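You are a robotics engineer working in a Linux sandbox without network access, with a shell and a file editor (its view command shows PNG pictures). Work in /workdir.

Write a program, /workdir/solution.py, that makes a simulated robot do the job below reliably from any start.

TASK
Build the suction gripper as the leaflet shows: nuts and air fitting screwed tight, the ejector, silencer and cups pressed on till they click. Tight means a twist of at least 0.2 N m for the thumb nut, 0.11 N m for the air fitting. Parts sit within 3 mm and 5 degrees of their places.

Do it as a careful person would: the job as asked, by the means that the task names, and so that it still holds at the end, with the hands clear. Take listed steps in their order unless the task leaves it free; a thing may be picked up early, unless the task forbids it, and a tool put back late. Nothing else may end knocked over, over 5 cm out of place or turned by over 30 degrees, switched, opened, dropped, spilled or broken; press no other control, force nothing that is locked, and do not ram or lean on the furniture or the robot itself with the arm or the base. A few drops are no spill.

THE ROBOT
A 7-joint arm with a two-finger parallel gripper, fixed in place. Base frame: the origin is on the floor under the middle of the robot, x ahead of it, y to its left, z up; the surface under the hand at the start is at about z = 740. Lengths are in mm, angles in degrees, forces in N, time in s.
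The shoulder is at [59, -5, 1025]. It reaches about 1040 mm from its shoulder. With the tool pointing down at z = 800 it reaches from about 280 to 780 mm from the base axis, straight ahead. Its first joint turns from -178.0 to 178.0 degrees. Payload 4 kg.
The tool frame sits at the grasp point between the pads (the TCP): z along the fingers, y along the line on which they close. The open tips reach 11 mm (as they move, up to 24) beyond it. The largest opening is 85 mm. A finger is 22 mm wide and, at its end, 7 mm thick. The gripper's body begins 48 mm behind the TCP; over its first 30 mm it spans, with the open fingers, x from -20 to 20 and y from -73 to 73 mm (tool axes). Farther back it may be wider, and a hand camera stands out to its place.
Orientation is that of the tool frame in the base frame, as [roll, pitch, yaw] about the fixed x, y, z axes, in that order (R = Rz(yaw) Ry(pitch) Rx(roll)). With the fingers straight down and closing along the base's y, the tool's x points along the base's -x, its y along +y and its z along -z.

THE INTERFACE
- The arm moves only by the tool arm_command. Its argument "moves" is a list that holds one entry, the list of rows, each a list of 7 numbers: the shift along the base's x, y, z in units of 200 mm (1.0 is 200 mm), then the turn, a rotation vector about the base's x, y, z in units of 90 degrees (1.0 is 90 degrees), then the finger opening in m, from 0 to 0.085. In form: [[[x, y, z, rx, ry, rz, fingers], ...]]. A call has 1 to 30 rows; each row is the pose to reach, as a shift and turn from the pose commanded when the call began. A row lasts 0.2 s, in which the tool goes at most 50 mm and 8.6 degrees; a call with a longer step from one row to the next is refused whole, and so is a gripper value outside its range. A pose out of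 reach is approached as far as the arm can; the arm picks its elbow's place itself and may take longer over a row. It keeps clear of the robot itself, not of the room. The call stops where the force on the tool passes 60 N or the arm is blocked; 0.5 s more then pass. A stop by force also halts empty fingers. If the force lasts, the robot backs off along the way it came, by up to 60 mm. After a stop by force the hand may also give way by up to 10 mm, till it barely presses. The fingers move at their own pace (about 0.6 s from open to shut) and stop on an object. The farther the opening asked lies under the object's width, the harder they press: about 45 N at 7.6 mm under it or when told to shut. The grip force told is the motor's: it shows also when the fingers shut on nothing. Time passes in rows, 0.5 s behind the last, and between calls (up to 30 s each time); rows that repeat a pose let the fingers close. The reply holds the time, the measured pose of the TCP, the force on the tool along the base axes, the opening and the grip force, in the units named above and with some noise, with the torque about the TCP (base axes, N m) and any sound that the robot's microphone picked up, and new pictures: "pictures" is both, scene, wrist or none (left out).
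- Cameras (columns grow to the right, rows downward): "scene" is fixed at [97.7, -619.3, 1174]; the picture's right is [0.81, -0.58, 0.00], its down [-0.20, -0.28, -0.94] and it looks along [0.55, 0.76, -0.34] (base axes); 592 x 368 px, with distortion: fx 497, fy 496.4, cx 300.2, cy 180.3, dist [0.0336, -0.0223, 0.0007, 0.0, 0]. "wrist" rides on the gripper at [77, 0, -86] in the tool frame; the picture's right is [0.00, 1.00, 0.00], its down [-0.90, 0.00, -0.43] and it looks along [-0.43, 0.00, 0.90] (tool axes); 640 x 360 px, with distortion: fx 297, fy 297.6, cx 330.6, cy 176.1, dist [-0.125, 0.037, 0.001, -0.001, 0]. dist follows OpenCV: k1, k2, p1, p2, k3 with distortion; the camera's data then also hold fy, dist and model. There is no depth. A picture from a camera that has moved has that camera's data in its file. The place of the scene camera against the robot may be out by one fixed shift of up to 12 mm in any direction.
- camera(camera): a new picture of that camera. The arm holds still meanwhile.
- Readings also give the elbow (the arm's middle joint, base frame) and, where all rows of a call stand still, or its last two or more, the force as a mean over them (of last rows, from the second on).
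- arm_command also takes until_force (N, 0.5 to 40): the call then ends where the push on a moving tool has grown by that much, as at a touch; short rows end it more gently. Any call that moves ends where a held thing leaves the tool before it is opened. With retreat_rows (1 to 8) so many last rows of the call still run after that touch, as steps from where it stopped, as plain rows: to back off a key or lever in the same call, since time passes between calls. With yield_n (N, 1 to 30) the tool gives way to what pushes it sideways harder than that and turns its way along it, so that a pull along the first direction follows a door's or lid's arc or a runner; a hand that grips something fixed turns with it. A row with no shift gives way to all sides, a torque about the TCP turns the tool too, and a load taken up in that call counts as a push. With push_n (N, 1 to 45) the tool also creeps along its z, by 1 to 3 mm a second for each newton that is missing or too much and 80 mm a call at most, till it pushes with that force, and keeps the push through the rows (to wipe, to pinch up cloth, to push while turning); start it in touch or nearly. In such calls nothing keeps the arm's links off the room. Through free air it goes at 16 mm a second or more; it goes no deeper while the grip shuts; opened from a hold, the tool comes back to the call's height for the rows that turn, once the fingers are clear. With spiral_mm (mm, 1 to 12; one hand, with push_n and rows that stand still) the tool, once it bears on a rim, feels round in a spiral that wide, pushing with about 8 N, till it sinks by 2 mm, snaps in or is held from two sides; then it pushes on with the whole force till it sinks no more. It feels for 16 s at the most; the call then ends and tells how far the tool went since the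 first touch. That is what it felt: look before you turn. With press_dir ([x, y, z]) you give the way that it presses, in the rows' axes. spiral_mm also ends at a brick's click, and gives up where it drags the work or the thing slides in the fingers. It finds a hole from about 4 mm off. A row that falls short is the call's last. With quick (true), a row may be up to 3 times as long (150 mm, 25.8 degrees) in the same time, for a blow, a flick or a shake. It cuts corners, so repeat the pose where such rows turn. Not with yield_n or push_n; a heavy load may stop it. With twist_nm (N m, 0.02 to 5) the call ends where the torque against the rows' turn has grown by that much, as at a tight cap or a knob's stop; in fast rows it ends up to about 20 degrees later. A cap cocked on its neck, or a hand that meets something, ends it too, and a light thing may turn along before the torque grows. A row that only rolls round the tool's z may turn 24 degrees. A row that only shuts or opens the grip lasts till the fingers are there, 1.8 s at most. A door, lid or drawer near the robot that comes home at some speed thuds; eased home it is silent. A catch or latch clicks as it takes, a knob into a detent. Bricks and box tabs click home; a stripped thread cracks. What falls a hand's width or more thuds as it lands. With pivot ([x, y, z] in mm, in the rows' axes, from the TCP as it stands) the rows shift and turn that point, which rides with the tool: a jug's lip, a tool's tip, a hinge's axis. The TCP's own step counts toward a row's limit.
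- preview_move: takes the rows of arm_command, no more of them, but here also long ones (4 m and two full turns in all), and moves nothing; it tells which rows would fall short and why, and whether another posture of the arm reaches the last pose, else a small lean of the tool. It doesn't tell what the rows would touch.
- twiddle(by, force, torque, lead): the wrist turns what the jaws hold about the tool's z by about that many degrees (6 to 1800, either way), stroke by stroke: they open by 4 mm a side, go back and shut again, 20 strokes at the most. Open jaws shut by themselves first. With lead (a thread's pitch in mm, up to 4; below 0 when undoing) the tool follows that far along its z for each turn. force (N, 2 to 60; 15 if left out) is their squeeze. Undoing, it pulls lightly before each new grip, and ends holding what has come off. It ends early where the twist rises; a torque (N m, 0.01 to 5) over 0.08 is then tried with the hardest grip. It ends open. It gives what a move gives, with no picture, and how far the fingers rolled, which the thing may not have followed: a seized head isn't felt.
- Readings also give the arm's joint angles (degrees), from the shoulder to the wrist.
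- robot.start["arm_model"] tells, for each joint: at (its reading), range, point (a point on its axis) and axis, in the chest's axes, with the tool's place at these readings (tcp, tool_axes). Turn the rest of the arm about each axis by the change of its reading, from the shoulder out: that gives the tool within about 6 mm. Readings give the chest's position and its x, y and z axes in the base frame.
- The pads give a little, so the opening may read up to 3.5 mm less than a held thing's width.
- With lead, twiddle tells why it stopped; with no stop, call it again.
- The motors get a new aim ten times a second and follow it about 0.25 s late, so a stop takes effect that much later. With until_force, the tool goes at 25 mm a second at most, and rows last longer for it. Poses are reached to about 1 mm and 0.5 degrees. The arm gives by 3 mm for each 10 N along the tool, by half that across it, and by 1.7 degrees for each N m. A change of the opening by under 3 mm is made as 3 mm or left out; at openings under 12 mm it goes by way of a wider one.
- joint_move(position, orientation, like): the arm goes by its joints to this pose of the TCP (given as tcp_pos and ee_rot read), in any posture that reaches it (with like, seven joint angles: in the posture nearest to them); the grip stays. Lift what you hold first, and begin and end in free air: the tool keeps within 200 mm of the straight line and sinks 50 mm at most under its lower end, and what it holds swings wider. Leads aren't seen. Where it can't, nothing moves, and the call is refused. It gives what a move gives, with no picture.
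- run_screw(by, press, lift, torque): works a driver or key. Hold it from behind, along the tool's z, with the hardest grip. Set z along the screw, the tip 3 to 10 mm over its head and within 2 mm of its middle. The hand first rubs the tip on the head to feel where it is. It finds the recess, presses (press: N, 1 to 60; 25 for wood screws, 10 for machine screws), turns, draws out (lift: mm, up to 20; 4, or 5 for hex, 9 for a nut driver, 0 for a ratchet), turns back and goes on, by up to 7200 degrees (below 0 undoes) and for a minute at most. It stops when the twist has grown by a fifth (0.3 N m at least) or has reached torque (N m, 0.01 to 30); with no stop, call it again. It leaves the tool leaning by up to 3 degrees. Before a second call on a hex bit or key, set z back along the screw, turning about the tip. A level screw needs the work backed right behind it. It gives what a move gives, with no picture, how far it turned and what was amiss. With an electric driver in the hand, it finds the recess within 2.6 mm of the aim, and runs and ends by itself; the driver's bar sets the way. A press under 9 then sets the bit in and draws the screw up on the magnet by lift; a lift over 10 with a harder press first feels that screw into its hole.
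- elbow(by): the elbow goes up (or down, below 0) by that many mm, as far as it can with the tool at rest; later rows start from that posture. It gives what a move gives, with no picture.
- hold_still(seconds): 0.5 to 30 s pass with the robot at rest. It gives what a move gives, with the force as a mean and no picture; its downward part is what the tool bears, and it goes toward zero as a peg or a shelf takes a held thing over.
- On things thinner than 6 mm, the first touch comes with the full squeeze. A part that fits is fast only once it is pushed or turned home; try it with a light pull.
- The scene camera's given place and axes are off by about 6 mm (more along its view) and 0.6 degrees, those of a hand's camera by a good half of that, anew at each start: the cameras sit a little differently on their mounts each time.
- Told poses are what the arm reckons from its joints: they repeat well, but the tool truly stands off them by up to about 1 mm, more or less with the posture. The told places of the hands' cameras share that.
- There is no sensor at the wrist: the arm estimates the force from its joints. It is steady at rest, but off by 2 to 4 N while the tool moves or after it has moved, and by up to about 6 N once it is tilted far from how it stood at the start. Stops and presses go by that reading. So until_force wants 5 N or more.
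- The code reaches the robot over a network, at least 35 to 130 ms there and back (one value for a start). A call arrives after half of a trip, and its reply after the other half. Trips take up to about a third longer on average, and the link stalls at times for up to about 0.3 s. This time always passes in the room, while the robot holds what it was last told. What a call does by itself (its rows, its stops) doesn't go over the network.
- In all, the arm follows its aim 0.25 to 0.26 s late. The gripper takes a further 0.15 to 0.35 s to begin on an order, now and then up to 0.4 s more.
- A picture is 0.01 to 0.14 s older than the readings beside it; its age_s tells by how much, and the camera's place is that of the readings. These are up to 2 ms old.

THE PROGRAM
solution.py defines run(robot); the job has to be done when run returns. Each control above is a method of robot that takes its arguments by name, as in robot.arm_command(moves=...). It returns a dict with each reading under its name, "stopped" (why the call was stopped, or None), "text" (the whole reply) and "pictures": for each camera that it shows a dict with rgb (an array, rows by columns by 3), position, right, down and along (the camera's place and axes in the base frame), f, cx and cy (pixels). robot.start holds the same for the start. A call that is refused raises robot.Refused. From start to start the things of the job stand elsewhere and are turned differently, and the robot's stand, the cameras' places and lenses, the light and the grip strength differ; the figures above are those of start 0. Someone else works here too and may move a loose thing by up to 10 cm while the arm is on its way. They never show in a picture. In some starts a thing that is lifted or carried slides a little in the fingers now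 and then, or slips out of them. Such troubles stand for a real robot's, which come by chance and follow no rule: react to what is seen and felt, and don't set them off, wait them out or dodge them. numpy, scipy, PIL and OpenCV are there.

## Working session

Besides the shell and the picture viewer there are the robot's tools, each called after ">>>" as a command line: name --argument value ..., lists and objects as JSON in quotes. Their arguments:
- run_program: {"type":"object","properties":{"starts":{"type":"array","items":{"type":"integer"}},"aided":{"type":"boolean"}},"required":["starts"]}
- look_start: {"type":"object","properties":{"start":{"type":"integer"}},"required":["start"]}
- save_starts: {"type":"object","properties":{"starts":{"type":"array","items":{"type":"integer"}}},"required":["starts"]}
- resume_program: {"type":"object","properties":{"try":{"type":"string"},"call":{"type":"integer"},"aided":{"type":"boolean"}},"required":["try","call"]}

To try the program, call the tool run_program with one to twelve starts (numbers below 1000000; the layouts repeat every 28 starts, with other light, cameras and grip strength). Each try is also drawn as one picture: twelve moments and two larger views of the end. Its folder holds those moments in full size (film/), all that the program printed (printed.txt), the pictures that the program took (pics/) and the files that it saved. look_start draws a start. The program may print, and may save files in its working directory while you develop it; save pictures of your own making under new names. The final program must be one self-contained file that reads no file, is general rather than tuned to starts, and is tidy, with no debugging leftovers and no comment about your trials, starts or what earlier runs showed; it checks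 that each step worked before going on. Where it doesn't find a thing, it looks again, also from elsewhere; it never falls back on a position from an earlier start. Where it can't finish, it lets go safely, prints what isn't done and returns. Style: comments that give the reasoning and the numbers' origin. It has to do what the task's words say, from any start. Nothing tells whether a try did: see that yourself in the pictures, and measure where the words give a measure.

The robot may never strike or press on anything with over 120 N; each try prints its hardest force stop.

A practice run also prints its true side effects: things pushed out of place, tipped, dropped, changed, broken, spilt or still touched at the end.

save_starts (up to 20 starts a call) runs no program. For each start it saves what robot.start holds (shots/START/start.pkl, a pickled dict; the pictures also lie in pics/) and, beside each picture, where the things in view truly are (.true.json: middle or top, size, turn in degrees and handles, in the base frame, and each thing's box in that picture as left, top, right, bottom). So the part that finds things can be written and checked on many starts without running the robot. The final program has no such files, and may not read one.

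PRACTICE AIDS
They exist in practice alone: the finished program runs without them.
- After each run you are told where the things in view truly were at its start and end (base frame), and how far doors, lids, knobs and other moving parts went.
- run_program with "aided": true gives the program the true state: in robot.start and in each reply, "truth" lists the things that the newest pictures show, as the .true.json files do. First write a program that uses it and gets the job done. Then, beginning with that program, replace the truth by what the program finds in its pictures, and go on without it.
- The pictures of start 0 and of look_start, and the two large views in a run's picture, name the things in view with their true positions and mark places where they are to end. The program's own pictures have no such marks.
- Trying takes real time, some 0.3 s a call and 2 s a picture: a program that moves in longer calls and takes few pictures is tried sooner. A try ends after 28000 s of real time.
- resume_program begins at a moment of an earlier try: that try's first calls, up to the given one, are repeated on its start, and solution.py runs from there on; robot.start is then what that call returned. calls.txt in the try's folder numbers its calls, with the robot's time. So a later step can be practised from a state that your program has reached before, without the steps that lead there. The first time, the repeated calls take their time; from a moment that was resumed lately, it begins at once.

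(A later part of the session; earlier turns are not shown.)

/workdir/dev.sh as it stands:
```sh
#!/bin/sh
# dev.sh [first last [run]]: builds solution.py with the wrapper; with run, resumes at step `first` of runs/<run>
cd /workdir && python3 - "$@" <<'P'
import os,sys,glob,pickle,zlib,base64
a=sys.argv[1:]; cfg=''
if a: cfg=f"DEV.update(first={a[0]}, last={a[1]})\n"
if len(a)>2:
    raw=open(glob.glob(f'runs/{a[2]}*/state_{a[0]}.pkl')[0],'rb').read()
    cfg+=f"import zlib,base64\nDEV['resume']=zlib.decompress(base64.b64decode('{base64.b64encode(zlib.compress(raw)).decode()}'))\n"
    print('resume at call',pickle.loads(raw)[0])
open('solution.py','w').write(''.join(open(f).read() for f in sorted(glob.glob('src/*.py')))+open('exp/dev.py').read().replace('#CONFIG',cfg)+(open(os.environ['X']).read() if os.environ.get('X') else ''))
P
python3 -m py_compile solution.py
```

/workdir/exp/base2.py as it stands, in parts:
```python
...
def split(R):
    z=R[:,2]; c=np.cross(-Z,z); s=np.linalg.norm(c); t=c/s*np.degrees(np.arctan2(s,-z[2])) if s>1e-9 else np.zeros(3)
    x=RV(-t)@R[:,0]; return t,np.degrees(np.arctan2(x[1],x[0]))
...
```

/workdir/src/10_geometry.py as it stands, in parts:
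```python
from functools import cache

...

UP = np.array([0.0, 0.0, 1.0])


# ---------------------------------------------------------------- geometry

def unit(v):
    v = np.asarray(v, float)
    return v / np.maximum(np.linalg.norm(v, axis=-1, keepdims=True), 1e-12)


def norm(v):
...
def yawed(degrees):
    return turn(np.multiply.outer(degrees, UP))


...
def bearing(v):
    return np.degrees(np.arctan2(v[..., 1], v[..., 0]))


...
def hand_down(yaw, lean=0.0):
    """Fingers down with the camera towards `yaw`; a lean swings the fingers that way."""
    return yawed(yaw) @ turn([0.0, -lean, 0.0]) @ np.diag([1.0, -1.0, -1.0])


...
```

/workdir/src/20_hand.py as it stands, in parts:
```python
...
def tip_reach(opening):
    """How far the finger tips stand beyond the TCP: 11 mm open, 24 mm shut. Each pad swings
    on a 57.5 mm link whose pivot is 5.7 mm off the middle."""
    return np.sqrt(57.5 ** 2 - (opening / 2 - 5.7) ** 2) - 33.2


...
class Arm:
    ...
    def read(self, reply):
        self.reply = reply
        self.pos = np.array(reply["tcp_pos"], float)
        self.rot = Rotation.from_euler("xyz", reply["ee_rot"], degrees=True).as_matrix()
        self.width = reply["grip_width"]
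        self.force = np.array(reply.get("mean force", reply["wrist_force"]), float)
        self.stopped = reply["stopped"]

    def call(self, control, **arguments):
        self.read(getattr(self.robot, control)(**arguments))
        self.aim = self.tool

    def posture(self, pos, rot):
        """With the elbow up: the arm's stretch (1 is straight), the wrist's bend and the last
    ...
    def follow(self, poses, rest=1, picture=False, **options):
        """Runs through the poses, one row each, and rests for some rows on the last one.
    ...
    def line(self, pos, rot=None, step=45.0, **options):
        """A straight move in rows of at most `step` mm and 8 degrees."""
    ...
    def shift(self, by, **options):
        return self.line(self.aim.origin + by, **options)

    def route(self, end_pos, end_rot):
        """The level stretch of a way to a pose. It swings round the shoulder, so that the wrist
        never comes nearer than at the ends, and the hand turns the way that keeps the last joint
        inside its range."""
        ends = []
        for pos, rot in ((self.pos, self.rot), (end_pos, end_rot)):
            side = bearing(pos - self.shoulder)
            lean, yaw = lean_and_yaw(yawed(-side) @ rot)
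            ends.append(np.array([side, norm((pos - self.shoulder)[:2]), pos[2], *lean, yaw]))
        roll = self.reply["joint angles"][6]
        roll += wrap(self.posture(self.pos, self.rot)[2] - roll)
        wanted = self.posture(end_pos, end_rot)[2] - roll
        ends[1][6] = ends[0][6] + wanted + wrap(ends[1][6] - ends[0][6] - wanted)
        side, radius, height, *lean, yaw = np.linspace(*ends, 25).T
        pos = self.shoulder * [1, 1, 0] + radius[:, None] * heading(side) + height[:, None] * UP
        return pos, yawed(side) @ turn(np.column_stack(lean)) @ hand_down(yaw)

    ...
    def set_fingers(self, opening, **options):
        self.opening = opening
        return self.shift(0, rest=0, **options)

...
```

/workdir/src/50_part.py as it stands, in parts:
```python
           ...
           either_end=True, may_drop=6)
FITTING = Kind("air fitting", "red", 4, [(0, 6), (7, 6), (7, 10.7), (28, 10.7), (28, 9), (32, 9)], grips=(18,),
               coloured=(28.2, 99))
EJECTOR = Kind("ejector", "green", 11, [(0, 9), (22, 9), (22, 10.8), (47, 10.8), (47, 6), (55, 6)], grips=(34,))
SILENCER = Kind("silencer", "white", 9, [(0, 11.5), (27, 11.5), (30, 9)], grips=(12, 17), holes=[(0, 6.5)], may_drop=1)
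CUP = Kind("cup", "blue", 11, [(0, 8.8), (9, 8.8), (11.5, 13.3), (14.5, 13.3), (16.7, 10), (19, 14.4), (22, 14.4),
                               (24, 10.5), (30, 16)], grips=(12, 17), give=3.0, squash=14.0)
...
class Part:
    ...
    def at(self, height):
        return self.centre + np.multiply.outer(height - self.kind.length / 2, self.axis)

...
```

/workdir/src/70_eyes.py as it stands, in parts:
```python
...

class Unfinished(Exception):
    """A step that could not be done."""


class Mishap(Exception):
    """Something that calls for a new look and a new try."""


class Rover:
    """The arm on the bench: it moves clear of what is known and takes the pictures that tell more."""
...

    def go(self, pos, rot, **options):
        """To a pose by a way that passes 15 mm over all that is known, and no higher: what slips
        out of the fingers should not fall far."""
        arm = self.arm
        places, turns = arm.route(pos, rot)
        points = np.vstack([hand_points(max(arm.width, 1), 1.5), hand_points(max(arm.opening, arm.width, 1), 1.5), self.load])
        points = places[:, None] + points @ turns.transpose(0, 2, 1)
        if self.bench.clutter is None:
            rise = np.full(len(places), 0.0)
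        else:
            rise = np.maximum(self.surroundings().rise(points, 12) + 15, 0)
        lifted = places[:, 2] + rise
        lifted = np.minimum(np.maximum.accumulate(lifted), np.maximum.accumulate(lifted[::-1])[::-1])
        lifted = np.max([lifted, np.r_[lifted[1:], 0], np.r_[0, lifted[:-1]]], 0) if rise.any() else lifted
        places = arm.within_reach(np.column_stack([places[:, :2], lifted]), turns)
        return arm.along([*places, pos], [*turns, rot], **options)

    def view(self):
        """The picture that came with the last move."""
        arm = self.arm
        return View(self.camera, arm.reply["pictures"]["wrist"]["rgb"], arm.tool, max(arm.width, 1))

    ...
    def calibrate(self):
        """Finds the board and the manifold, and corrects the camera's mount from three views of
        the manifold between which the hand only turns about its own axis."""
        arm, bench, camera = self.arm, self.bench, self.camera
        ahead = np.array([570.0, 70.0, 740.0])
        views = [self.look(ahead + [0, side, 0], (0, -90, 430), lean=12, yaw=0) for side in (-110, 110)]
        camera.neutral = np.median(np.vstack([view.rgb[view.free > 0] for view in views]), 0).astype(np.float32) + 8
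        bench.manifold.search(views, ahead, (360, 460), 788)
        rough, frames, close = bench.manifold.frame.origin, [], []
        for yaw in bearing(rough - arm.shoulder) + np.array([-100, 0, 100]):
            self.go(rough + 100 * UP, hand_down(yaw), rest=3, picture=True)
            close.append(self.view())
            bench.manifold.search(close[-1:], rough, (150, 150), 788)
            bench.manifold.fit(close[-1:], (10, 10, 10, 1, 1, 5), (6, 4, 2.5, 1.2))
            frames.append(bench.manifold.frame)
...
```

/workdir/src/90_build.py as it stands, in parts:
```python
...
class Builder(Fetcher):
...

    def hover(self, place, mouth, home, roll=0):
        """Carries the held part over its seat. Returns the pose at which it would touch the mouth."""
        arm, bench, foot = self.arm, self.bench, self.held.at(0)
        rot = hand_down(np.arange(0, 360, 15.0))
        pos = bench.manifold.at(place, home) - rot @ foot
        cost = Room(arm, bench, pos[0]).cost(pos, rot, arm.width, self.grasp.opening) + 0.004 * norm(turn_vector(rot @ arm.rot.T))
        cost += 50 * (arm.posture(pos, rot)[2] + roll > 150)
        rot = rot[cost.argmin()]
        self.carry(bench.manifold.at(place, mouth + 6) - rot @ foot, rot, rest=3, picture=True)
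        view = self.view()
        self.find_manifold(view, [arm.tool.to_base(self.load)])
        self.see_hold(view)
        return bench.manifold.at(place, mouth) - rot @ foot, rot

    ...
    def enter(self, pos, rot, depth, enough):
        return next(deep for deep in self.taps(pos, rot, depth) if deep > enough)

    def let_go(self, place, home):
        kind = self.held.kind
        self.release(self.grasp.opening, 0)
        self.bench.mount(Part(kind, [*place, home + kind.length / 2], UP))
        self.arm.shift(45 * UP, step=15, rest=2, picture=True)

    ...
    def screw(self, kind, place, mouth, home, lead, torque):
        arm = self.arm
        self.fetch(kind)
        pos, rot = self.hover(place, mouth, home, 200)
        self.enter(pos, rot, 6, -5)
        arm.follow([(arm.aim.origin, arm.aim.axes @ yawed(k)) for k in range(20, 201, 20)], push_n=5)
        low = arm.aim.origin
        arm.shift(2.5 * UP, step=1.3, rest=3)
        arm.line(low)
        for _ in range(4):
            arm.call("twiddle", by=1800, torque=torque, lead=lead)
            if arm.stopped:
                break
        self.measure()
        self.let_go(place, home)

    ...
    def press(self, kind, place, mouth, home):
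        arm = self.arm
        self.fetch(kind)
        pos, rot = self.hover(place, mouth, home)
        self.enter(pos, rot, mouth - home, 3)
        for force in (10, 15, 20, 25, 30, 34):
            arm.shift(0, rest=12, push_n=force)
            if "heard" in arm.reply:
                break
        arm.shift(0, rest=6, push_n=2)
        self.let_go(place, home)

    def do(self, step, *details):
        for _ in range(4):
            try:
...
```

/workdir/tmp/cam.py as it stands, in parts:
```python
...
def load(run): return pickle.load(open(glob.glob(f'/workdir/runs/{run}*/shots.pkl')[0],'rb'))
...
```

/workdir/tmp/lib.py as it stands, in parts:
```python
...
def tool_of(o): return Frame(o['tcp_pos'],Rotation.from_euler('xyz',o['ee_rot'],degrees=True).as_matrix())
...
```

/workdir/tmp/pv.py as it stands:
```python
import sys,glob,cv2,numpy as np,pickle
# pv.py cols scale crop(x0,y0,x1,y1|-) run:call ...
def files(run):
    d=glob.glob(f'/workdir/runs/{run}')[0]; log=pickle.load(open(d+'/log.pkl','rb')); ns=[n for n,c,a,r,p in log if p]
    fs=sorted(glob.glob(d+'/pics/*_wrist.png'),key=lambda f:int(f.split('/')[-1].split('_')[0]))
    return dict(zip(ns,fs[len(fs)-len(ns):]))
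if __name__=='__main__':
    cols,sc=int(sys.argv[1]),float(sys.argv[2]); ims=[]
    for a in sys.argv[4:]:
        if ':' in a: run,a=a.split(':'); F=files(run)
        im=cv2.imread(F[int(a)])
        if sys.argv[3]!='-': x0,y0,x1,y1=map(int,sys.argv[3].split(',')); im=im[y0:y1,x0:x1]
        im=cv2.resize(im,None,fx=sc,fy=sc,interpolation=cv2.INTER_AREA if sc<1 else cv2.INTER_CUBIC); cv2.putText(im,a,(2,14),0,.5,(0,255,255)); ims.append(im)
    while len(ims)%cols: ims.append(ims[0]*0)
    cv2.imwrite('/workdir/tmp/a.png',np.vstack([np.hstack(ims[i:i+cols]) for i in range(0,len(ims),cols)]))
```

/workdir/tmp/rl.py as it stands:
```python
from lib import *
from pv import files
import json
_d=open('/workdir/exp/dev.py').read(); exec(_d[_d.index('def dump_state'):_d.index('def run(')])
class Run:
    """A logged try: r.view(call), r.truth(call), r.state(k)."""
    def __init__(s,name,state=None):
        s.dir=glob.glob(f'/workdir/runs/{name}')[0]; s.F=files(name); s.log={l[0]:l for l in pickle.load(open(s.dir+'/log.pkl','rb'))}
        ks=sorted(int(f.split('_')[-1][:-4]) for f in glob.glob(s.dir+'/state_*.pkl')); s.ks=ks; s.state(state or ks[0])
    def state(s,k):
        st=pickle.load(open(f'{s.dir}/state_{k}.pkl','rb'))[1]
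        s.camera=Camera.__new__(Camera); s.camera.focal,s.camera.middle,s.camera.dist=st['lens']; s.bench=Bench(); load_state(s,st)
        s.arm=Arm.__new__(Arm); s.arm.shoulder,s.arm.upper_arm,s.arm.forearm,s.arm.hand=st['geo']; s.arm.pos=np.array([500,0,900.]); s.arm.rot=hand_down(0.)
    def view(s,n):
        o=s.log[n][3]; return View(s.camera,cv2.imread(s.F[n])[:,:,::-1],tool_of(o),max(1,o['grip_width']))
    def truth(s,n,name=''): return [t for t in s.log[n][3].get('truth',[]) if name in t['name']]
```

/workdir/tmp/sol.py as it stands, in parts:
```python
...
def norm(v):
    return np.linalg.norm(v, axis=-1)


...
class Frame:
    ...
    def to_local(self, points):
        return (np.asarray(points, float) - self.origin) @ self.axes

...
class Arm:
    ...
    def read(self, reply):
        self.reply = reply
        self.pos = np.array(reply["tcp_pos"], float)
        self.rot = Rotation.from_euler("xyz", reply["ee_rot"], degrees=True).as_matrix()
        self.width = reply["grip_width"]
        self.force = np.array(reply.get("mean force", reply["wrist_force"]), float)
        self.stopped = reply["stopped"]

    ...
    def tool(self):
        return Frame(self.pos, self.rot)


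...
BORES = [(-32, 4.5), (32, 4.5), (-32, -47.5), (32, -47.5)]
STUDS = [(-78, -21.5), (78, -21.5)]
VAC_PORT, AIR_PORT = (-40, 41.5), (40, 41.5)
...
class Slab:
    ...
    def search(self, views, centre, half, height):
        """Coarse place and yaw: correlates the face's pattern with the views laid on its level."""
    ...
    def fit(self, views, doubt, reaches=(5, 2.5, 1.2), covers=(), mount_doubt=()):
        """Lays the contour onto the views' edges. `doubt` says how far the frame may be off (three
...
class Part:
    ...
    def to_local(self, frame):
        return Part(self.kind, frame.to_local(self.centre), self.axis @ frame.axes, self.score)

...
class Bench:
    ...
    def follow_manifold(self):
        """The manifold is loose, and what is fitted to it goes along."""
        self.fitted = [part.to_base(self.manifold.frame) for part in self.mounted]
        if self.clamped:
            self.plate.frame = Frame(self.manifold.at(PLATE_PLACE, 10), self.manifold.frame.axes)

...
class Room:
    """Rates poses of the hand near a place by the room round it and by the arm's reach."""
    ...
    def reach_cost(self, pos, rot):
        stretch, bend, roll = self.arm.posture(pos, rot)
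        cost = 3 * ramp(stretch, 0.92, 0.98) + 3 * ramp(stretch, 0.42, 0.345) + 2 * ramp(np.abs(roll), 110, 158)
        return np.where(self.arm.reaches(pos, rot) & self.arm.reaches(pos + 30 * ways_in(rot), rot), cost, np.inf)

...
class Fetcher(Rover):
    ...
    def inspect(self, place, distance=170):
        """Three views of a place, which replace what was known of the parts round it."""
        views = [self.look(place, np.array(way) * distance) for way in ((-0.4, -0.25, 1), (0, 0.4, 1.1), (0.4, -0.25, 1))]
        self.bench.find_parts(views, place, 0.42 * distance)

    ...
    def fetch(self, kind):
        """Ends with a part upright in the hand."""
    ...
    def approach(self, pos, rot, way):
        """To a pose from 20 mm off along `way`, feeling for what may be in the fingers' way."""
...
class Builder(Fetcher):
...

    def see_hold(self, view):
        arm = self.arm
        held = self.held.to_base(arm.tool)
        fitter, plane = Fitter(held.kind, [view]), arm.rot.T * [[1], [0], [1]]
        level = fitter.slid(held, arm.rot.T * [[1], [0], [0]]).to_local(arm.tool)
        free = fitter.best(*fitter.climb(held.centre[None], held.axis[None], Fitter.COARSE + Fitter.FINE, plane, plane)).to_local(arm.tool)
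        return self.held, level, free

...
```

```bash
cd /workdir && grep -E "twidd|=== STEP 1[0-9]" runs/010_start0/log.txt runs/010_start14/log.txt -h | sed 's/  */ /g' | cut -c1-330; cat runs/010_start0/printed.txt | tail -5; python3 - <<'P'
import pickle
L=pickle.load(open('/workdir/runs/010_start0/log.pkl','rb'))
for n,c,a,r,p in L:
    if c=='twiddle': print(r['text'][:1500]); break
P
```

```text
=== STEP 10 screw thumb nut (-78,-21.50) 19 9 1.25 0.30
#210 t551.1 twidd {'by': 1800, 'torque': 0.3, 'lead': 1.25} [632.6 108.5 828.3] F [-0.6 -0.4 -0. ] w41.6 g0.0 {'fingers rolled': 820.0, 'strokes': 6} 
#211 t623.3 twidd {'by': 1800, 'torque': 0.3, 'lead': 1.25} [632.3 108.8 824.3] F [-0.4 1.1 0. ] w41.6 g0.1 {'fingers rolled': 900.0, 'strokes': 6} 
#212 t674.7 twidd {'by': 1800, 'torque': 0.3, 'lead': 1.25} [632.7 108.7 821.8] F [-0. 1.1 0.4] w41.6 g0.1 {'fingers rolled': 450.0, 'strokes': 5} the twist at the wrist rose to the torque asked for
=== STEP 11 screw thumb nut (78,-21.50) 19 9 1.25 0.30
#228 t768.5 twidd {'by': 1800, 'torque': 0.3, 'lead': 1.25} [631.7 -47. 829.9] F [ 0.5 -0.5 -0.1] w41.2 g0.1 {'fingers rolled': 860.0, 'strokes': 6} 
#229 t840.2 twidd {'by': 1800, 'torque': 0.3, 'lead': 1.25} [632.1 -47.5 826.2] F [ 0.4 -0.3 0.4] w41.2 g0.0 {'fingers rolled': 890.0, 'strokes': 6} 
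#230 t891.9 twidd {'by': 1800, 'torque': 0.3, 'lead': 1.25} [632.2 -47.5 824.4] F [1. 0.8 0.1] w41.2 g0.0 {'fingers rolled': 424.0, 'strokes': 5} the twist at the wrist rose to the torque asked for
=== STEP 12 screw air fitting (40,41.50) 0 -7 1.00 0.17
#270 t1037.1 twidd {'by': 1800, 'torque': 0.17, 'lead': 1.0} [695.2 -9.5 825. ] F [ 0.2 -0.2 -1.4] w32.0 g0.0 {'fingers rolled': 850.0, 'strokes': 6} 
#271 t1073.4 twidd {'by': 1800, 'torque': 0.17, 'lead': 1.0} [695.1 -9.7 824.5] F [-1. 0.8 -0.6] w32.4 g0.0 {'fingers rolled': 219.0, 'strokes': 4} the twist at the wrist rose to the torque asked for
=== STEP 13 press ejector (-40,41.50) 0 -22
=== STEP 14 press silencer (-40,41.50) 33 25
=== STEP 10 screw thumb nut (-78,-21.50) 19 9 1.25 0.30
#253 t646.3 twidd {'by': 1800, 'torque': 0.3, 'lead': 1.25} [582.7 257.8 832.7] F [ 1.1 -1. 0.2] w41.2 g0.1 {'fingers rolled': 870.0, 'strokes': 6} 
#254 t718.3 twidd {'by': 1800, 'torque': 0.3, 'lead': 1.25} [582.6 258.1 830.2] F [-0.2 -0.2 -0. ] w41.2 g0.1 {'fingers rolled': 900.0, 'strokes': 6} 
#255 t780.5 twidd {'by': 1800, 'torque': 0.3, 'lead': 1.25} [582.5 258.5 829.6] F [-0.4 -1. -0.4] w41.2 g0.1 {'fingers rolled': 552.0, 'strokes': 6} the twist at the wrist rose to the torque asked for
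=== STEP 11 screw thumb nut (78,-21.50) 19 9 1.25 0.30
#283 t901.7 twidd {'by': 1800, 'torque': 0.3, 'lead': 1.25} [582.4 102.1 830.5] F [-0.9 -1.6 -0.1] w42.0 g0.1 {'fingers rolled': 850.0, 'strokes': 6} 
#284 t973.6 twidd {'by': 1800, 'torque': 0.3, 'lead': 1.25} [581.9 102.5 828.9] F [ 1.6 -1. -0.1] w41.6 g0.1 {'fingers rolled': 900.0, 'strokes': 6} 
#285 t1024.4 twidd {'by': 1800, 'torque': 0.3, 'lead': 1.25} [582.2 102.1 827.4] F [ 0.7 -1.7 0.3] w42.0 g0.0 {'fingers rolled': 424.0, 'strokes': 5} the twist at the wrist rose to the torque asked for
=== STEP 12 screw air fitting (40,41.50) 0 -7 1.00 0.17
#319 t1158.7 twidd {'by': 1800, 'torque': 0.17, 'lead': 1.0} [644.1 139.4 825.4] F [ 0. -0.5 -0. ] w32.4 g0.0 {'fingers rolled': 850.0, 'strokes': 6} 
#320 t1195.2 twidd {'by': 1800, 'torque': 0.17, 'lead': 1.0} [644.3 139.4 824. ] F [ 0.9 -1.3 0.9] w32.4 g0.0 {'fingers rolled': 219.0, 'strokes': 4} the twist at the wrist rose to the torque asked for
=== STEP 13 press ejector (-40,41.50) 0 -22
=== STEP 14 press silencer (-40,41.50) 33 25
FAILED Mishap('the part does not go in')
step 13 calls 415 sim 1322.3 real 2133 #181 the part has been moved; #320 the fingers hold something else; #415 the part does not go in
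time_s: 551.1
tcp_pos: [632.6, 108.5, 828.3]
ee_rot: [179.6, 0.3, -174.6]
wrist_force: [-0.7, -0.4, -0.1]
mean force: [-0.58, -0.41, -0.04]
torque: [-0.03, -0.06, 0.22]
grip_width: 41.6
grasp_force: 0.0
joint angles: [31.3, 53.4, 42.3, 74.8, -37.0, 65.3, -160.1]
elbow: [353.9, 170.9, 1271.9]
chest position: [0.1, 0.0, 1024.7]
chest axes: [[1.0, 0.0, 0.0], [0.0, 1.0, 0.0], [0.0, 0.0, 1.0]]
fingers rolled: 820.0
strokes: 6
```

```bash
cd /workdir && grep -h "out of reach" runs/012*/log.txt | head -4 | cut -c1-400; python3 - <<'P'
import pickle,glob,json,numpy as np
for f in sorted(glob.glob('/workdir/shots/*/pics/*scene.true.json')+glob.glob('/workdir/shots/*/*scene.true.json'),key=lambda f:int(f.split('/')[3])):
    d=json.load(open(f)); T=d if isinstance(d,list) else d.get('things',d)
    print(f.split('/')[3],[(t['centre'][:2],t.get('turn',t.get('yaw'))) for t in T if 'manifold' in t['name']],end='; ')
L=pickle.load(open('/workdir/runs/012_start11/log.pkl','rb'))
for n,c,a,r,p in L:
    if p and n>40: print(); print(r['truth'][:3]); break
P
```

```text
#207 t479.3 arm_c 8 {'push_n': 5} [632.3  59.6 833.8] F [ 0.6 -1.5 -9.6] w27.2 g37.8   {'out of reach, approached as far as the arm can': 'row 7 (row 7: joint 7 at its end (1 is at the shoulder); short by 0.0 mm and 1.0 degrees)'} 
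 #191 t443.3 arm_c 15  [776.5 105.7 849.6] F [ 1.3  0.4 -1.7] w27.3 g33.2  PIC {'out of reach, approached as far as the arm can': 'row 12 (row 12: joint 4 at its end (1 is at the shoulder); short by 24.0 mm and 0.0 degrees)'} 
 #192 t444.4 arm_c 2  [777.7 105.4 847.9] F [-0.7  0.3 -1.4] w27.3 g32.8   {'out of reach, approached as far as the arm can': 'row 1 (row 1: joint 4 at its end (1 is at the shoulder); short by 22.0 mm and 1.0 degrees)'} 
 #193 t446.7 arm_c 24 {'until_force': 6} [780.8 106.7 843.7] F [-0.3  1.  -1.4] w27.3 g32.7   {'out of reach, approached as far as the arm can': 'row 6 (row 6: joint 4 at its end (1 is at the shoulder); short by 3.0 mm and 0.0 degrees)'} 
0 [([654.0, 30.0], -90.0)]; 1 [([654.0, 30.0], -90.0)]; 2 [([582.0, 1.0], -99.0)]; 3 [([604.0, -20.0], -90.0)]; 4 [([654.0, 180.0], -90.0)]; 5 [([654.0, 80.0], -90.0)]; 6 [([604.0, 80.0], -90.0)]; 7 [([654.0, -20.0], -90.0)]; 8 [([600.0, 153.0], 1.0)]; 9 [([604.0, 130.0], -90.0)]; 10 [([604.0, 80.0], -90.0)]; 11 [([654.0, -20.0], -90.0)]; 12 [([554.0, 130.0], -90.0)]; 13 [([626.0, 85.0], 100.0)]; 14 [([604.0, 180.0], -90.0)]; 15 [([719.0, 99.0], 171.0)]; 16 [([743.0, 20.0], -91.0)]; 17 [([554.0, 180.0], -90.0)]; 18 [([654.0, 30.0], -90.0)]; 19 [([554.0, 130.0], -90.0)]; 28 [([654.0, 30.0], -90.0)]; 29 [([654.0, 30.0], -90.0)]; 30 [([582.0, 1.0], -99.0)]; 37 [([604.0, 130.0], -90.0)]; 43 [([719.0, 99.0], 171.0)]; 56 [([654.0, 30.0], -90.0)]; 
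[{'name': 'gripper manifold', 'centre': [654.0, -20.0, 778.0], 'size': [190.0, 126.0, 57.0], 'yaw': -90.0, 'tilt': 0, 'foot_top_z': [750.0, 807.0]}, {'name': 'bronze filter', 'centre': [659.0, 13.0, 771.0], 'size': [16.0, 16.0, 14.0], 'yaw': 116.0, 'tilt': 0, 'foot_top_z': [764.0, 778.0]}, {'name': 'cup stem', 'centre': [529.0, 105.0, 779.0], 'size': [24.0, 24.0, 58.0], 'yaw': -19.0, 'tilt': 0, 'foot_top_z': [750.0, 808.0]}]
```

```bash
cd /workdir && cat > tmp/h1.py <<'P'
from rl import *
import re
for d in sorted(glob.glob('/workdir/runs/012_*')):
    r=Run(d.split('/')[-1]); L=open(d+'/log.txt').read().split('\n'); last=None; out=[]
    for l in L:
        m=re.match(r'\s*#(\d+) ',l)
        if m: last=int(m[1])
        if '< see_hold' in l:
            ps=re.findall(r'<([a-z ]+) \[([^\]]*)\] ax\[([^\]]*)\]',l.split('see_hold')[1]); nm=ps[0][0]
            c=[np.array(p[1].split(),float) for p in ps]; tool=tool_of(r.log[last][3])
            T=[t for t in r.truth(last) if nm.split()[-1] in t['name']]
            t=min(T,key=lambda t:norm(np.array(t['centre'])-tool.origin)); tl=tool.to_local(t['centre'])
            out.append(f"{nm[:4]} true-pred {np.round(tl-c[0],1)} tilt{t['tilt']} lvl{c[1][0]-c[0][0]:.1f}")
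    print(d.split('/')[-1]); print('  '+'\n  '.join(' | '.join(out[i:i+3]) for i in range(0,len(out),3)).replace('  ',' '))
P
cd tmp && python3 h1.py
```

```text
012_start11
  filt true-pred [ 0.  0.4 -0.2] tilt0 lvl-0.6 | filt true-pred [-0.1 0. -0.3] tilt0 lvl0.2 | filt true-pred [-0.3 0.9 -0.3] tilt1 lvl-0.4
 filt true-pred [-0.6 0. -0.2] tilt0 lvl-0.4 | stem true-pred [0.4 0.4 0. ] tilt0 lvl-1.3 | stem true-pred [-0.4 0.2 -0.3] tilt0 lvl2.2
 stem true-pred [-0.4 0.3 -0.2] tilt0 lvl1.7 | stem true-pred [ 0.4 0.2 -0. ] tilt0 lvl0.0 | thum true-pred [-0.1 0.2 -0.2] tilt0 lvl-0.3
012_start15
  filt true-pred [ 0.1 0.2 -0.5] tilt1 lvl0.7 | filt true-pred [ 0. -0.6 -0.1] tilt0 lvl0.2 | filt true-pred [ 0.6 0.1 -0.6] tilt0 lvl0.1
 filt true-pred [ 0.1 0.3 -0.5] tilt179 lvl0.6 | stem true-pred [ 0.2 0.5 -0.7] tilt0 lvl-1.3 | stem true-pred [ 0.8 -0.2 -0.4] tilt0 lvl-1.1
 stem true-pred [ 1. -0.2 -0.2] tilt0 lvl-0.9 | stem true-pred [ 1.2 -0.1 -0.6] tilt0 lvl-0.7 | thum true-pred [ 0.2 0.6 -0.9] tilt1 lvl-1.0
012_start17
  filt true-pred [-0.9 -0.2 -0. ] tilt1 lvl-0.2 | filt true-pred [ 0.2 -0.1 0.2] tilt0 lvl0.4 | filt true-pred [-0.7 0.1 0.4] tilt1 lvl0.6
 filt true-pred [-0.4 0.2 0.5] tilt179 lvl0.0 | stem true-pred [-0.1 0.1 -0. ] tilt0 lvl-0.9 | stem true-pred [-0.9 0.3 0. ] tilt0 lvl0.1
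 stem true-pred [-0.1 -0.  0.4] tilt0 lvl-0.6 | stem true-pred [-0.7 -0.  0. ] tilt0 lvl-0.7 | thum true-pred [-0.  0.4 -0.1] tilt0 lvl-0.2
 thum true-pred [-0.6 0.1 -1.1] tilt0 lvl-2.2
012_start2
  filt true-pred [0.2 0.6 1. ] tilt0 lvl-0.4
012_start9
  filt true-pred [-0.4 -0.7 -0.1] tilt1 lvl-0.3 | filt true-pred [-0.5 -0.5 -0.9] tilt1 lvl-0.7 | filt true-pred [-0.6 -0.1 -0.4] tilt0 lvl-0.3
 filt true-pred [-0.6 -0.2 -0.4] tilt0 lvl-0.4 | stem true-pred [-0.2 -0.4 0.1] tilt0 lvl-0.6 | stem true-pred [-0.2 -0.2 -0.8] tilt0 lvl-1.2
 stem true-pred [-0.1 0. -0.4] tilt0 lvl-0.7
```

```bash
cd /workdir && python3 - <<'P'
import re
def sub(f,a,b,n=1):
    s=open(f).read(); assert a in s,(f,a); open(f,'w').write(s.replace(a,b,n))
sub('src/10_geometry.py','''UP = np.array([0.0, 0.0, 1.0])
''','''UP = np.array([0.0, 0.0, 1.0])


class Unfinished(Exception):
    """A step that could not be done."""


class Mishap(Exception):
    """Something that calls for a new look and a new try."""
''')
sub('src/70_eyes.py','''class Unfinished(Exception):
    """A step that could not be done."""


class Mishap(Exception):
    """Something that calls for a new look and a new try."""


''','')
sub('src/20_hand.py','''        self.stopped = reply["stopped"]

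    def call(self, control, **arguments):
        self.read(getattr(self.robot, control)(**arguments))
        self.aim = self.tool
''','''        self.joints = np.array(reply["joint angles"], float)
        self.fell_short = any(key.startswith("out of reach") for key in reply)
        self.stopped = reply["stopped"] or ("a pose is out of reach" if self.fell_short else None)

    def call(self, control, **arguments):
        try:
            self.read(getattr(self.robot, control)(**arguments))
        except self.robot.Refused as refusal:
            raise Mishap(f"the robot refused a call: {refusal}") from refusal
        self.aim = self.tool

    def unwind(self, pos, rot):
        """Goes by the joints to a pose in the posture that all the planning counts on: the arm in
        one upright plane with the elbow on top."""
        self.call("joint_move", position=pos.tolist(),
                  orientation=Rotation.from_matrix(rot).as_euler("xyz", degrees=True).tolist(),
                  like=[float(bearing(pos - self.shoulder)), 20, 0, 90, 0, 60, 0])
''')
sub('src/20_hand.py','roll = self.reply["joint angles"][6]','roll = self.joints[6]')
sub('src/70_eyes.py','''    def go(self, pos, rot, **options):
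        """To a pose by a way''','''    def go_home(self):
        """High over the bench, in the arm's plain posture."""
        arm = self.arm
        arm.line([*arm.pos[:2], max(arm.pos[2], 1000)])
        with suppress(Mishap):
            arm.unwind(arm.shoulder + [430, 50, 40], hand_down(0.0, 12))

    def go(self, pos, rot, **options):
        """Travels to a pose; if the arm's posture does not allow that, by way of its plain one."""
        arm = self.arm
        if abs(arm.joints[2]) > 25:          # the elbow has swung aside to spare the last joint
            arm.call("elbow", by=300)
        if not self.travel(pos, rot, **options) and arm.fell_short:
            self.go_home()
            self.travel(pos, rot, **options)
        if arm.stopped:
            raise Mishap(arm.stopped)

    def travel(self, pos, rot, **options):
        """To a pose by a way''')
sub('src/10_geometry.py','from functools import cache','from contextlib import suppress\nfrom functools import cache')
sub('src/70_eyes.py','''        ahead = np.array([570.0, 70.0, 740.0])
''','''        ahead = np.array([570.0, 70.0, 740.0])
        self.go_home()
''')
sub('src/90_build.py','''        pos, rot = self.hover(place, mouth, home, 200)
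        self.enter(pos, rot, 6, -5)
        arm.follow([(arm.aim.origin, arm.aim.axes @ yawed(k)) for k in range(20, 201, 20)], push_n=5)
        low = arm.aim.origin
        arm.shift(2.5 * UP, step=1.3, rest=3)
        arm.line(low)
        for _ in range(4):
            arm.call("twiddle", by=1800, torque=torque, lead=lead)
            if arm.stopped:
                break
''','''        pos, rot = self.hover(place, mouth, home)
        self.enter(pos, rot, 6, -5)
        start, turned = arm.aim.origin, 0
        for _ in range(5):
            arm.call("twiddle", by=900, torque=torque, lead=lead)
            turned += arm.reply["fingers rolled"]
            if arm.stopped:
                break
            arm.opening = arm.width
            arm.line(start - lead * turned / 360 * UP)
''')
sub('src/90_build.py','home, roll=0)','home)')
sub('src/90_build.py','''        cost += 50 * (arm.posture(pos, rot)[2] + roll > 150)
''','')
sub('src/50_part.py','grips=(18,)','grips=(20,)')
P
cat > exp/x3.py <<'P'

def measure(self):
    """How much twist the part bears without turning."""
    arm = self.arm
    arm.opening = arm.width
    arm.line(arm.aim.origin, hand_down(bearing(arm.pos - arm.shoulder)), rest=2)
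    arm.set_fingers(0)
    arm.shift(0, rest=3, twist_nm=4, picture=True)
    for k in range(5):
        arm.line(arm.aim.origin, arm.aim.axes @ yawed(1.0), rest=3, twist_nm=4, picture=(k == 4))
Builder.measure = measure

def press(self, kind, place, mouth, home):
    arm = self.arm
    self.fetch(kind)
    pos, rot = self.hover(place, mouth, home)
    arm.line(pos + 4 * UP, rot)
    arm.line(pos - (mouth - home + 4) * UP, rot, step=1.3, rest=2, until_force=6, picture=True)
    for f in (6, 10, 14, 18, 22, 26, 30):
        arm.shift(0, rest=10, push_n=f, picture=True)
        if 'heard' in arm.reply: break
    arm.shift(0, rest=8, push_n=2, picture=True)
    arm.shift(4 * UP, step=0.7, rest=2, until_force=6, picture=True)
    self.let_go(place, home)
    self.inspect(self.bench.manifold.at(place, 20))
Builder.press = press

def drag(self):
    arm, bench = self.arm, self.bench
    for place in STUDS:
        rot = hand_down(bench.manifold.frame.yaw + np.array([90., 270.]))
        pos = bench.manifold.at(place, 6 + tip_reach(8))
        rot = rot[Room(arm, bench, pos).reach_cost(np.array([pos, pos]), rot).argmin()]
        arm.opening = 26.
        self.approach(pos, rot, UP)
        arm.set_fingers(0)
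        arm.shift(np.array([-66., 0, 0]), step=3, rest=2, picture=True)
        arm.set_fingers(26)
        arm.shift(90 * UP, rest=2, picture=True)
        v = self.view()
        bench.manifold.search([v], bench.manifold.frame.origin, (150, 150), bench.manifold.frame.origin[2])
        bench.manifold.fit([v], (5, 5, .01, .01, .01, 5))
        bench.follow_manifold()
Builder.drag = drag
Builder.steps = lambda self: [(self.take_stock,), (self.press, EJECTOR, VAC_PORT, 0, -22), (self.press, SILENCER, VAC_PORT, 33, 25), (self.fit_stem, BORES[3]), (self.press, CUP, BORES[3], 48, 40),
   (self.screw, FITTING, AIR_PORT, 0, -8, 1.0, 0.17), (self.drag,)]
P
X=exp/x3.py ./dev.sh && echo ok
```

```text
ok
```

>>> run_program --starts '[0,2,14]' --aided true

```text
start 0: the program ran to its end; ended at 589 s after 206 calls; force stops 0; side effects: none; picture: runs/013_start0/film.png
truly, at the start (base frame, mm): gripper manifold middle [654.0, 30.0, 778.0], turned -90.0 degrees; bronze filter middle [431.0, 300.0, 747.0], turned 100.0 degrees; cup stem middle [651.0, -94.0, 779.0], turned 66.0 degrees; bronze filter middle [693.0, 228.0, 757.0], turned 151.0 degrees; cup stem middle [531.0, -93.0, 779.0], turned -131.0 degrees; bronze filter middle [431.0, 108.0, 747.0], turned -111.0 degrees; cup stem middle [455.0, 255.0, 779.0], turned 21.0 degrees; bronze filter middle [432.0, 149.0, 747.0], turned 57.0 degrees; cup stem middle [577.0, 354.0, 769.0], turned 102.0 degrees; clamp plate middle [493.0, 30.0, 770.0], turned -90.0 degrees; thumb nut middle [705.0, 350.0, 749.0], turned -33.0 degrees; thumb nut middle [477.0, 329.0, 757.0], turned -59.0 degrees; air fitting middle [766.0, -36.0, 761.0], turned -131.0 degrees; ejector cartridge middle [595.0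, -126.0, 761.0], turned 65.0 degrees; silencer middle [558.0, -180.0, 765.0], turned -90.0 degrees; suction cup middle [460.0, -181.0, 765.0], turned 164.0 degrees
truly, at the end (base frame, mm): gripper manifold middle [583.0, 66.0, 778.0], turned -44.0 degrees; bronze filter middle [431.0, 300.0, 747.0], turned 100.0 degrees; cup stem middle [567.0, 17.0, 811.0], turned 103.0 degrees; cup stem middle [531.0, -93.0, 779.0], turned -131.0 degrees; bronze filter middle [431.0, 108.0, 747.0], turned -111.0 degrees; cup stem middle [455.0, 255.0, 779.0], turned 21.0 degrees; bronze filter middle [432.0, 149.0, 747.0], turned 57.0 degrees; cup stem middle [577.0, 354.0, 769.0], turned 102.0 degrees; clamp plate middle [463.0, 22.0, 770.0], turned -61.0 degrees; thumb nut middle [705.0, 351.0, 749.0], turned -32.0 degrees; thumb nut middle [477.0, 329.0, 757.0], turned -59.0 degrees; air fitting middle [641.0, 69.0, 796.0], turned -18.0 degrees; ejector cartridge middle [583.0, 124.0, 793.0], turned 140.0 degrees; silencer middle [583.0, 124.0, 827.0], turned -29.0 degrees; suction cup middle [460.0, -181.0, 765.0], turned 164.0 degrees; suction cup middle [596.0, -4.0, 802.0], turned 88.0 degrees
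step 6 calls 206 sim 589.4 real 843 #107 the part has slipped out

start 2: the program ran to its end; ended at 734 s after 273 calls; force stops 0; side effects: none; picture: runs/013_start2/film.png
truly, at the start (base frame, mm): gripper manifold middle [582.0, 1.0, 778.0], turned -99.0 degrees; bronze filter middle [727.0, 163.0, 750.0], turned 15.0 degrees; cup stem middle [423.0, 364.0, 749.0], turned 38.0 degrees; bronze filter middle [712.0, -34.0, 757.0], turned -149.0 degrees; cup stem middle [478.0, 172.0, 779.0], turned 1.0 degrees; bronze filter middle [704.0, 258.0, 757.0], turned -169.0 degrees; cup stem middle [390.0, 238.0, 779.0], turned 174.0 degrees; bronze filter middle [566.0, 158.0, 757.0], turned 109.0 degrees; cup stem middle [598.0, 271.0, 779.0], turned 99.0 degrees; clamp plate middle [438.0, -17.0, 770.0], turned -89.0 degrees; thumb nut middle [628.0, 190.0, 757.0], turned -160.0 degrees; thumb nut middle [486.0, 313.0, 747.0], turned -44.0 degrees; air fitting middle [564.0, -149.0, 761.0], turned 47.0 degrees; ejector cartridge middle [770.0, -305.0, 751.0], turned 179.0 degrees; silencer middle [465.0, -143.0, 761.0], turned -72.0 degrees; suction cup middle [711.0, -84.0, 765.0], turned 61.0 degrees
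truly, at the end (base frame, mm): gripper manifold middle [523.0, 32.0, 778.0], turned -50.0 degrees; bronze filter middle [727.0, 163.0, 750.0], turned 15.0 degrees; cup stem middle [423.0, 364.0, 749.0], turned 38.0 degrees; bronze filter middle [712.0, -34.0, 757.0], turned -149.0 degrees; cup stem middle [478.0, 172.0, 779.0], turned 1.0 degrees; bronze filter middle [704.0, 258.0, 757.0], turned -169.0 degrees; cup stem middle [390.0, 238.0, 779.0], turned 174.0 degrees; bronze filter middle [566.0, 158.0, 757.0], turned 109.0 degrees; cup stem middle [508.0, -23.0, 807.0], turned 146.0 degrees; clamp plate middle [415.0, -25.0, 770.0], turned -63.0 degrees; thumb nut middle [628.0, 190.0, 757.0], turned -160.0 degrees; thumb nut middle [486.0, 313.0, 747.0], turned -44.0 degrees; air fitting middle [580.0, 28.0, 796.0], turned 117.0 degrees; ejector cartridge middle [529.0, 89.0, 794.0], turned 165.0 degrees; silencer middle [529.0, 89.0, 827.0], turned 0.0 degrees; suction cup middle [543.0, 46.0, 802.0], turned 129.0 degrees
step 6 calls 273 sim 733.9 real 976 #30 the fingers do not hold what they should; #47 the fingers do not hold what they should; #54 the hand met something; #61 the hand met something; #69 the hand met something; #78 the hand met something; #85 the hand met something; #189 the part has slipped out

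start 14: the program ran to its end; ended at 625 s after 224 calls; force stops 0; side effects: none; picture: runs/013_start14/film.png
truly, at the start (base frame, mm): gripper manifold middle [604.0, 180.0, 778.0], turned -90.0 degrees; bronze filter middle [590.0, 452.0, 757.0], turned -23.0 degrees; cup stem middle [522.0, 304.0, 779.0], turned -158.0 degrees; bronze filter middle [689.0, 405.0, 757.0], turned -170.0 degrees; cup stem middle [477.0, 554.0, 749.0], turned -165.0 degrees; bronze filter middle [525.0, 449.0, 757.0], turned -60.0 degrees; cup stem middle [563.0, 396.0, 779.0], turned -11.0 degrees; bronze filter middle [398.0, 374.0, 757.0], turned 32.0 degrees; cup stem middle [531.0, 549.0, 749.0], turned 175.0 degrees; clamp plate middle [420.0, 200.0, 770.0], turned 85.0 degrees; thumb nut middle [698.0, 270.0, 757.0], turned -38.0 degrees; thumb nut middle [653.0, 451.0, 757.0], turned -165.0 degrees; air fitting middle [432.0, -20.0, 761.0], turned 4.0 degrees; ejector cartridge middle [449.0, 52.0, 761.0], turned 11.0 degrees; silencer middle [838.0, -69.0, 752.0], turned 169.0 degrees; suction cup middle [719.0, 223.0, 765.0], turned 91.0 degrees
truly, at the end (base frame, mm): gripper manifold middle [534.0, 215.0, 778.0], turned -43.0 degrees; bronze filter middle [590.0, 452.0, 757.0], turned -23.0 degrees; cup stem middle [565.0, 208.0, 797.0], turned 145.0 degrees; bronze filter middle [689.0, 405.0, 757.0], turned -170.0 degrees; cup stem middle [477.0, 554.0, 749.0], turned -165.0 degrees; bronze filter middle [525.0, 449.0, 757.0], turned -60.0 degrees; cup stem middle [563.0, 396.0, 779.0], turned -11.0 degrees; bronze filter middle [398.0, 374.0, 757.0], turned 32.0 degrees; cup stem middle [531.0, 549.0, 749.0], turned 175.0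 degrees; clamp plate middle [390.0, 197.0, 764.0], turned 104.0 degrees; thumb nut middle [698.0, 270.0, 757.0], turned -38.0 degrees; thumb nut middle [653.0, 451.0, 757.0], turned -165.0 degrees; air fitting middle [592.0, 219.0, 796.0], turned 84.0 degrees; ejector cartridge middle [534.0, 273.0, 794.0], turned -17.0 degrees; silencer middle [534.0, 273.0, 827.0], turned 119.0 degrees; suction cup middle [719.0, 223.0, 765.0], turned 91.0 degrees
step 6 calls 224 sim 624.9 real 903 #137 the part has slipped out
```

```bash
cd /workdir && awk '/=== STEP 2/{p=1} /=== STEP 3/{p=0} /=== STEP 4/{p=1} /=== STEP 5/{p=0} p' runs/013_start0/log.txt | sed "s/stopped in row \([0-9]*\): the force on the tool changed.*/STOP\1/; s/arm_c //; s/'until_force'/uf/; s/  */ /g; s/\[ /[/g" | awk '/> hover/{q=1} /=== /{q=0;print} q' | cut -c1-150 | head -60
```

```text
=== STEP 2 press silencer (-40,41.50) 33 25
> hover (-40,41.50) 33 25
 #69 t191.1 11 [695.1 70.9 863.5] F [0.3 -0.7 -1.2] w22.8 g44.4 PIC 
 slab [95. 63.1] 1 [653.6 30.8 788.1] yaw-89.81 tilt0.0 share0.85
 > see_hold
 < see_hold (<silencer [-0. 0. 21.] ax[0 0 -100] s0.30>,<silencer [-0.5 0. 21. ] ax[0 0 -100] s0.44>,<silencer [-0.8 0. 21.6] ax[-2 0 -100] s0.44>)
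< hover ([694.9 70.9 857.1],.)
#70 t192.2 2 [695.1 70.9 861.2] F [0.6 -0.9 -0.3] w22.8 g45.6 
#71 t195.7 15 {uf: 6} [694.7 70.7 849.3] F [1.5 0. 1.4] w22.8 g44.9 PIC STOP14
#72 t198.5 11 {'push_n': 6} [695.5 70.9 849.2] F [0.3 -0.1 5.6] w22.8 g44.6 PIC 
#73 t201.3 11 {'push_n': 10} [695.6 70.9 849.1] F [-0.1 -0.6 9.4] w22.8 g44.8 PIC 
#74 t204.3 11 {'push_n': 14} [695.7 70.9 849. ] F [-1.5 -0.6 13.6] w22.8 g45.1 PIC 
#75 t207.1 11 {'push_n': 18} [695.6 70.5 848.1] F [-4.1 -0.3 17.3] w22.8 g45.1 PIC {'heard': 'snap'} 
#76 t209.5 9 {'push_n': 2} [695.4 70.5 848.2] F [0.4 0.3 4. ] w22.8 g44.5 PIC 
#77 t211.6 8 {uf: 6} [695.4 70.5 848.2] F [0.4 0.5 -1.3] w22.8 g44.9 PIC STOP7
> let_go (-40,41.50) 25
 #78 t213.0 1 [695.4 70.5 848.3] F [0.8 0.4 -0.2] w36.4 g0.0 
 #79 t214.1 2 [695.3 70.5 848.1] F [1. 0.4 0. ] w36.4 g0.1 
 #80 t215.7 5 [695.4 70.7 893.3] F [0.4 0.1 -0.9] w36.4 g0.0 PIC 
> inspect [694.9 71. 808.1]
 #81 t219.7 16 [645.7 -2. 885.8] F [1.2 0. -0.1] w85.2 g0.1 PIC 
 #82 t221.7 6 [748.3 77.7 871.7] F [0.2 -0.1 0.2] w85.2 g0.0 PIC 
 #83 t223.7 6 [631.2 133.3 884.3] F [0.6 -0. -0.2] w85.2 g0.1 PIC 
 found 1s | gone
=== STEP 4 press cup (32,-47.50) 48 40
> hover (32,-47.50) 48 40
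 #107 t282.8 10 [605.7 -1. 878.2] F [-0.1 -0.9 0.2] w31.2 g45.2 PIC 
 !! hover Mishap('the part has slipped out')
> recover
 #108 t284.0 1 [605.8 -1.1 878.1] F [-0.3 -0.8 0.8] w44.4 g0.1 
 #109 t285.2 3 [606.5 -1. 908.4] F [0.1 -0.2 -2. ] w44.4 g0.0 
< recover [605.7 -1. 760.1]
> inspect [605.7 -1. 760.1] 330
 #110 t289.2 16 [552.9 -131.3 1001.9] F [0. 1.8 0.7] w85.2 g0.1 PIC 
 #111 t291.8 9 [768.6 -0.1 977. ] F [0.1 0.5 0. ] w85.2 g0.0 PIC 
 #112 t294.4 9 [552.8 132.4 1000.5] F [-0.2 -0.4 0.4] w85.2 g0.0 PIC 
 found 3s <stem [530.2 -92.2 779.1] ax[0 0 100] s0.34> <silencer [631.5 111. 803.9] ax[-8 -1 100] s0.22> | gone stem
> fetch cup
 > choose cup ()
 < plan_grasp <G0 [731.7 -234.9 785.5] lean0 yaw-120 w32/45 c2.6 d0.0>
 < plan_grasp <G0 [569.4 -265.1 785.5] lean0 yaw-135 w32/45 c0.0 d0.0>
 < plan_grasp <G0 [459.1 -179.9 785.5] lean0 yaw-120 w32/45 c0.0 d0.0>
 < choose <cup [569.4 -265.1 765.1] ax[0 0 100] s0.46>
 > inspect [569.4 -265.1 765.1]
 #113 t302.4 14 [487.8 -298.7 841.9] F [0.3 0.4 -0.2] w85.2 g0.0 PIC 
 #114 t304.5 6 [618.5 -289.4 829.5] F [-0.5 -0.2 -0. ] w85.2 g0.2 PIC 
 #115 t306.5 6 [550.5 -178.3 841.5] F [0.5 -1. -0. ] w85.2 g0.0 PIC 
 found 0s <cup [569.8 -264.7 765.1] ax[0 0 100] s0.59> | gone cup
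 < plan_grasp <G0 [569.8 -264.7 785.5] lean0 yaw-135 w32/45 c0.0 d0.0>
 > take <cup [569.8 -264.7 765.1] ax[0 0 100] s0.59> <G0 [569.8 -264.7 785.5] lean0 yaw-135 w32/45 c0.0 d0.0>
 #116 t311.0 15 [570.1 -265. 805.6] F [-1. 1.7 1.1] w45.2 g0.0 
 #117 t312.6 5 {uf: 9} [569.7 -264.7 791.3] F [0. 0.3 -0.1] w45.2 g0.1 
 #118 t314.3 5 {uf: 8} [569.6 -264.7 785.5] F [0.5 0.8 0.7] w45.2 g0.1 
 #119 t316.4 1 [570. -265.1 786.2] F [0. 0.3 2. ] w20.4 g44.3 
 #120 t317.6 3 [569.7 -265.1 798.1] F [0.6 -0.8 -1.2] w20.4 g44.6 
> hover (32,-47.50) 48 40
 #121 t319.4 elbow {'by': 300} [569.8 -264.7 797.1] F [-0.1 -0.5 -0.5] w20.4 g44.9 {'out of reach, approached as far as the arm can': 'row 1'} 
 #122 t322.3 11 [608.6 -3.8 887.9] F [0.7 -6. 11.6] w20.4 g45.2 PIC 
 slab [95. 63.1] 1 [653.6 30.8 788.1] yaw-89.96 tilt0.0 share0.68
 > see_hold
```

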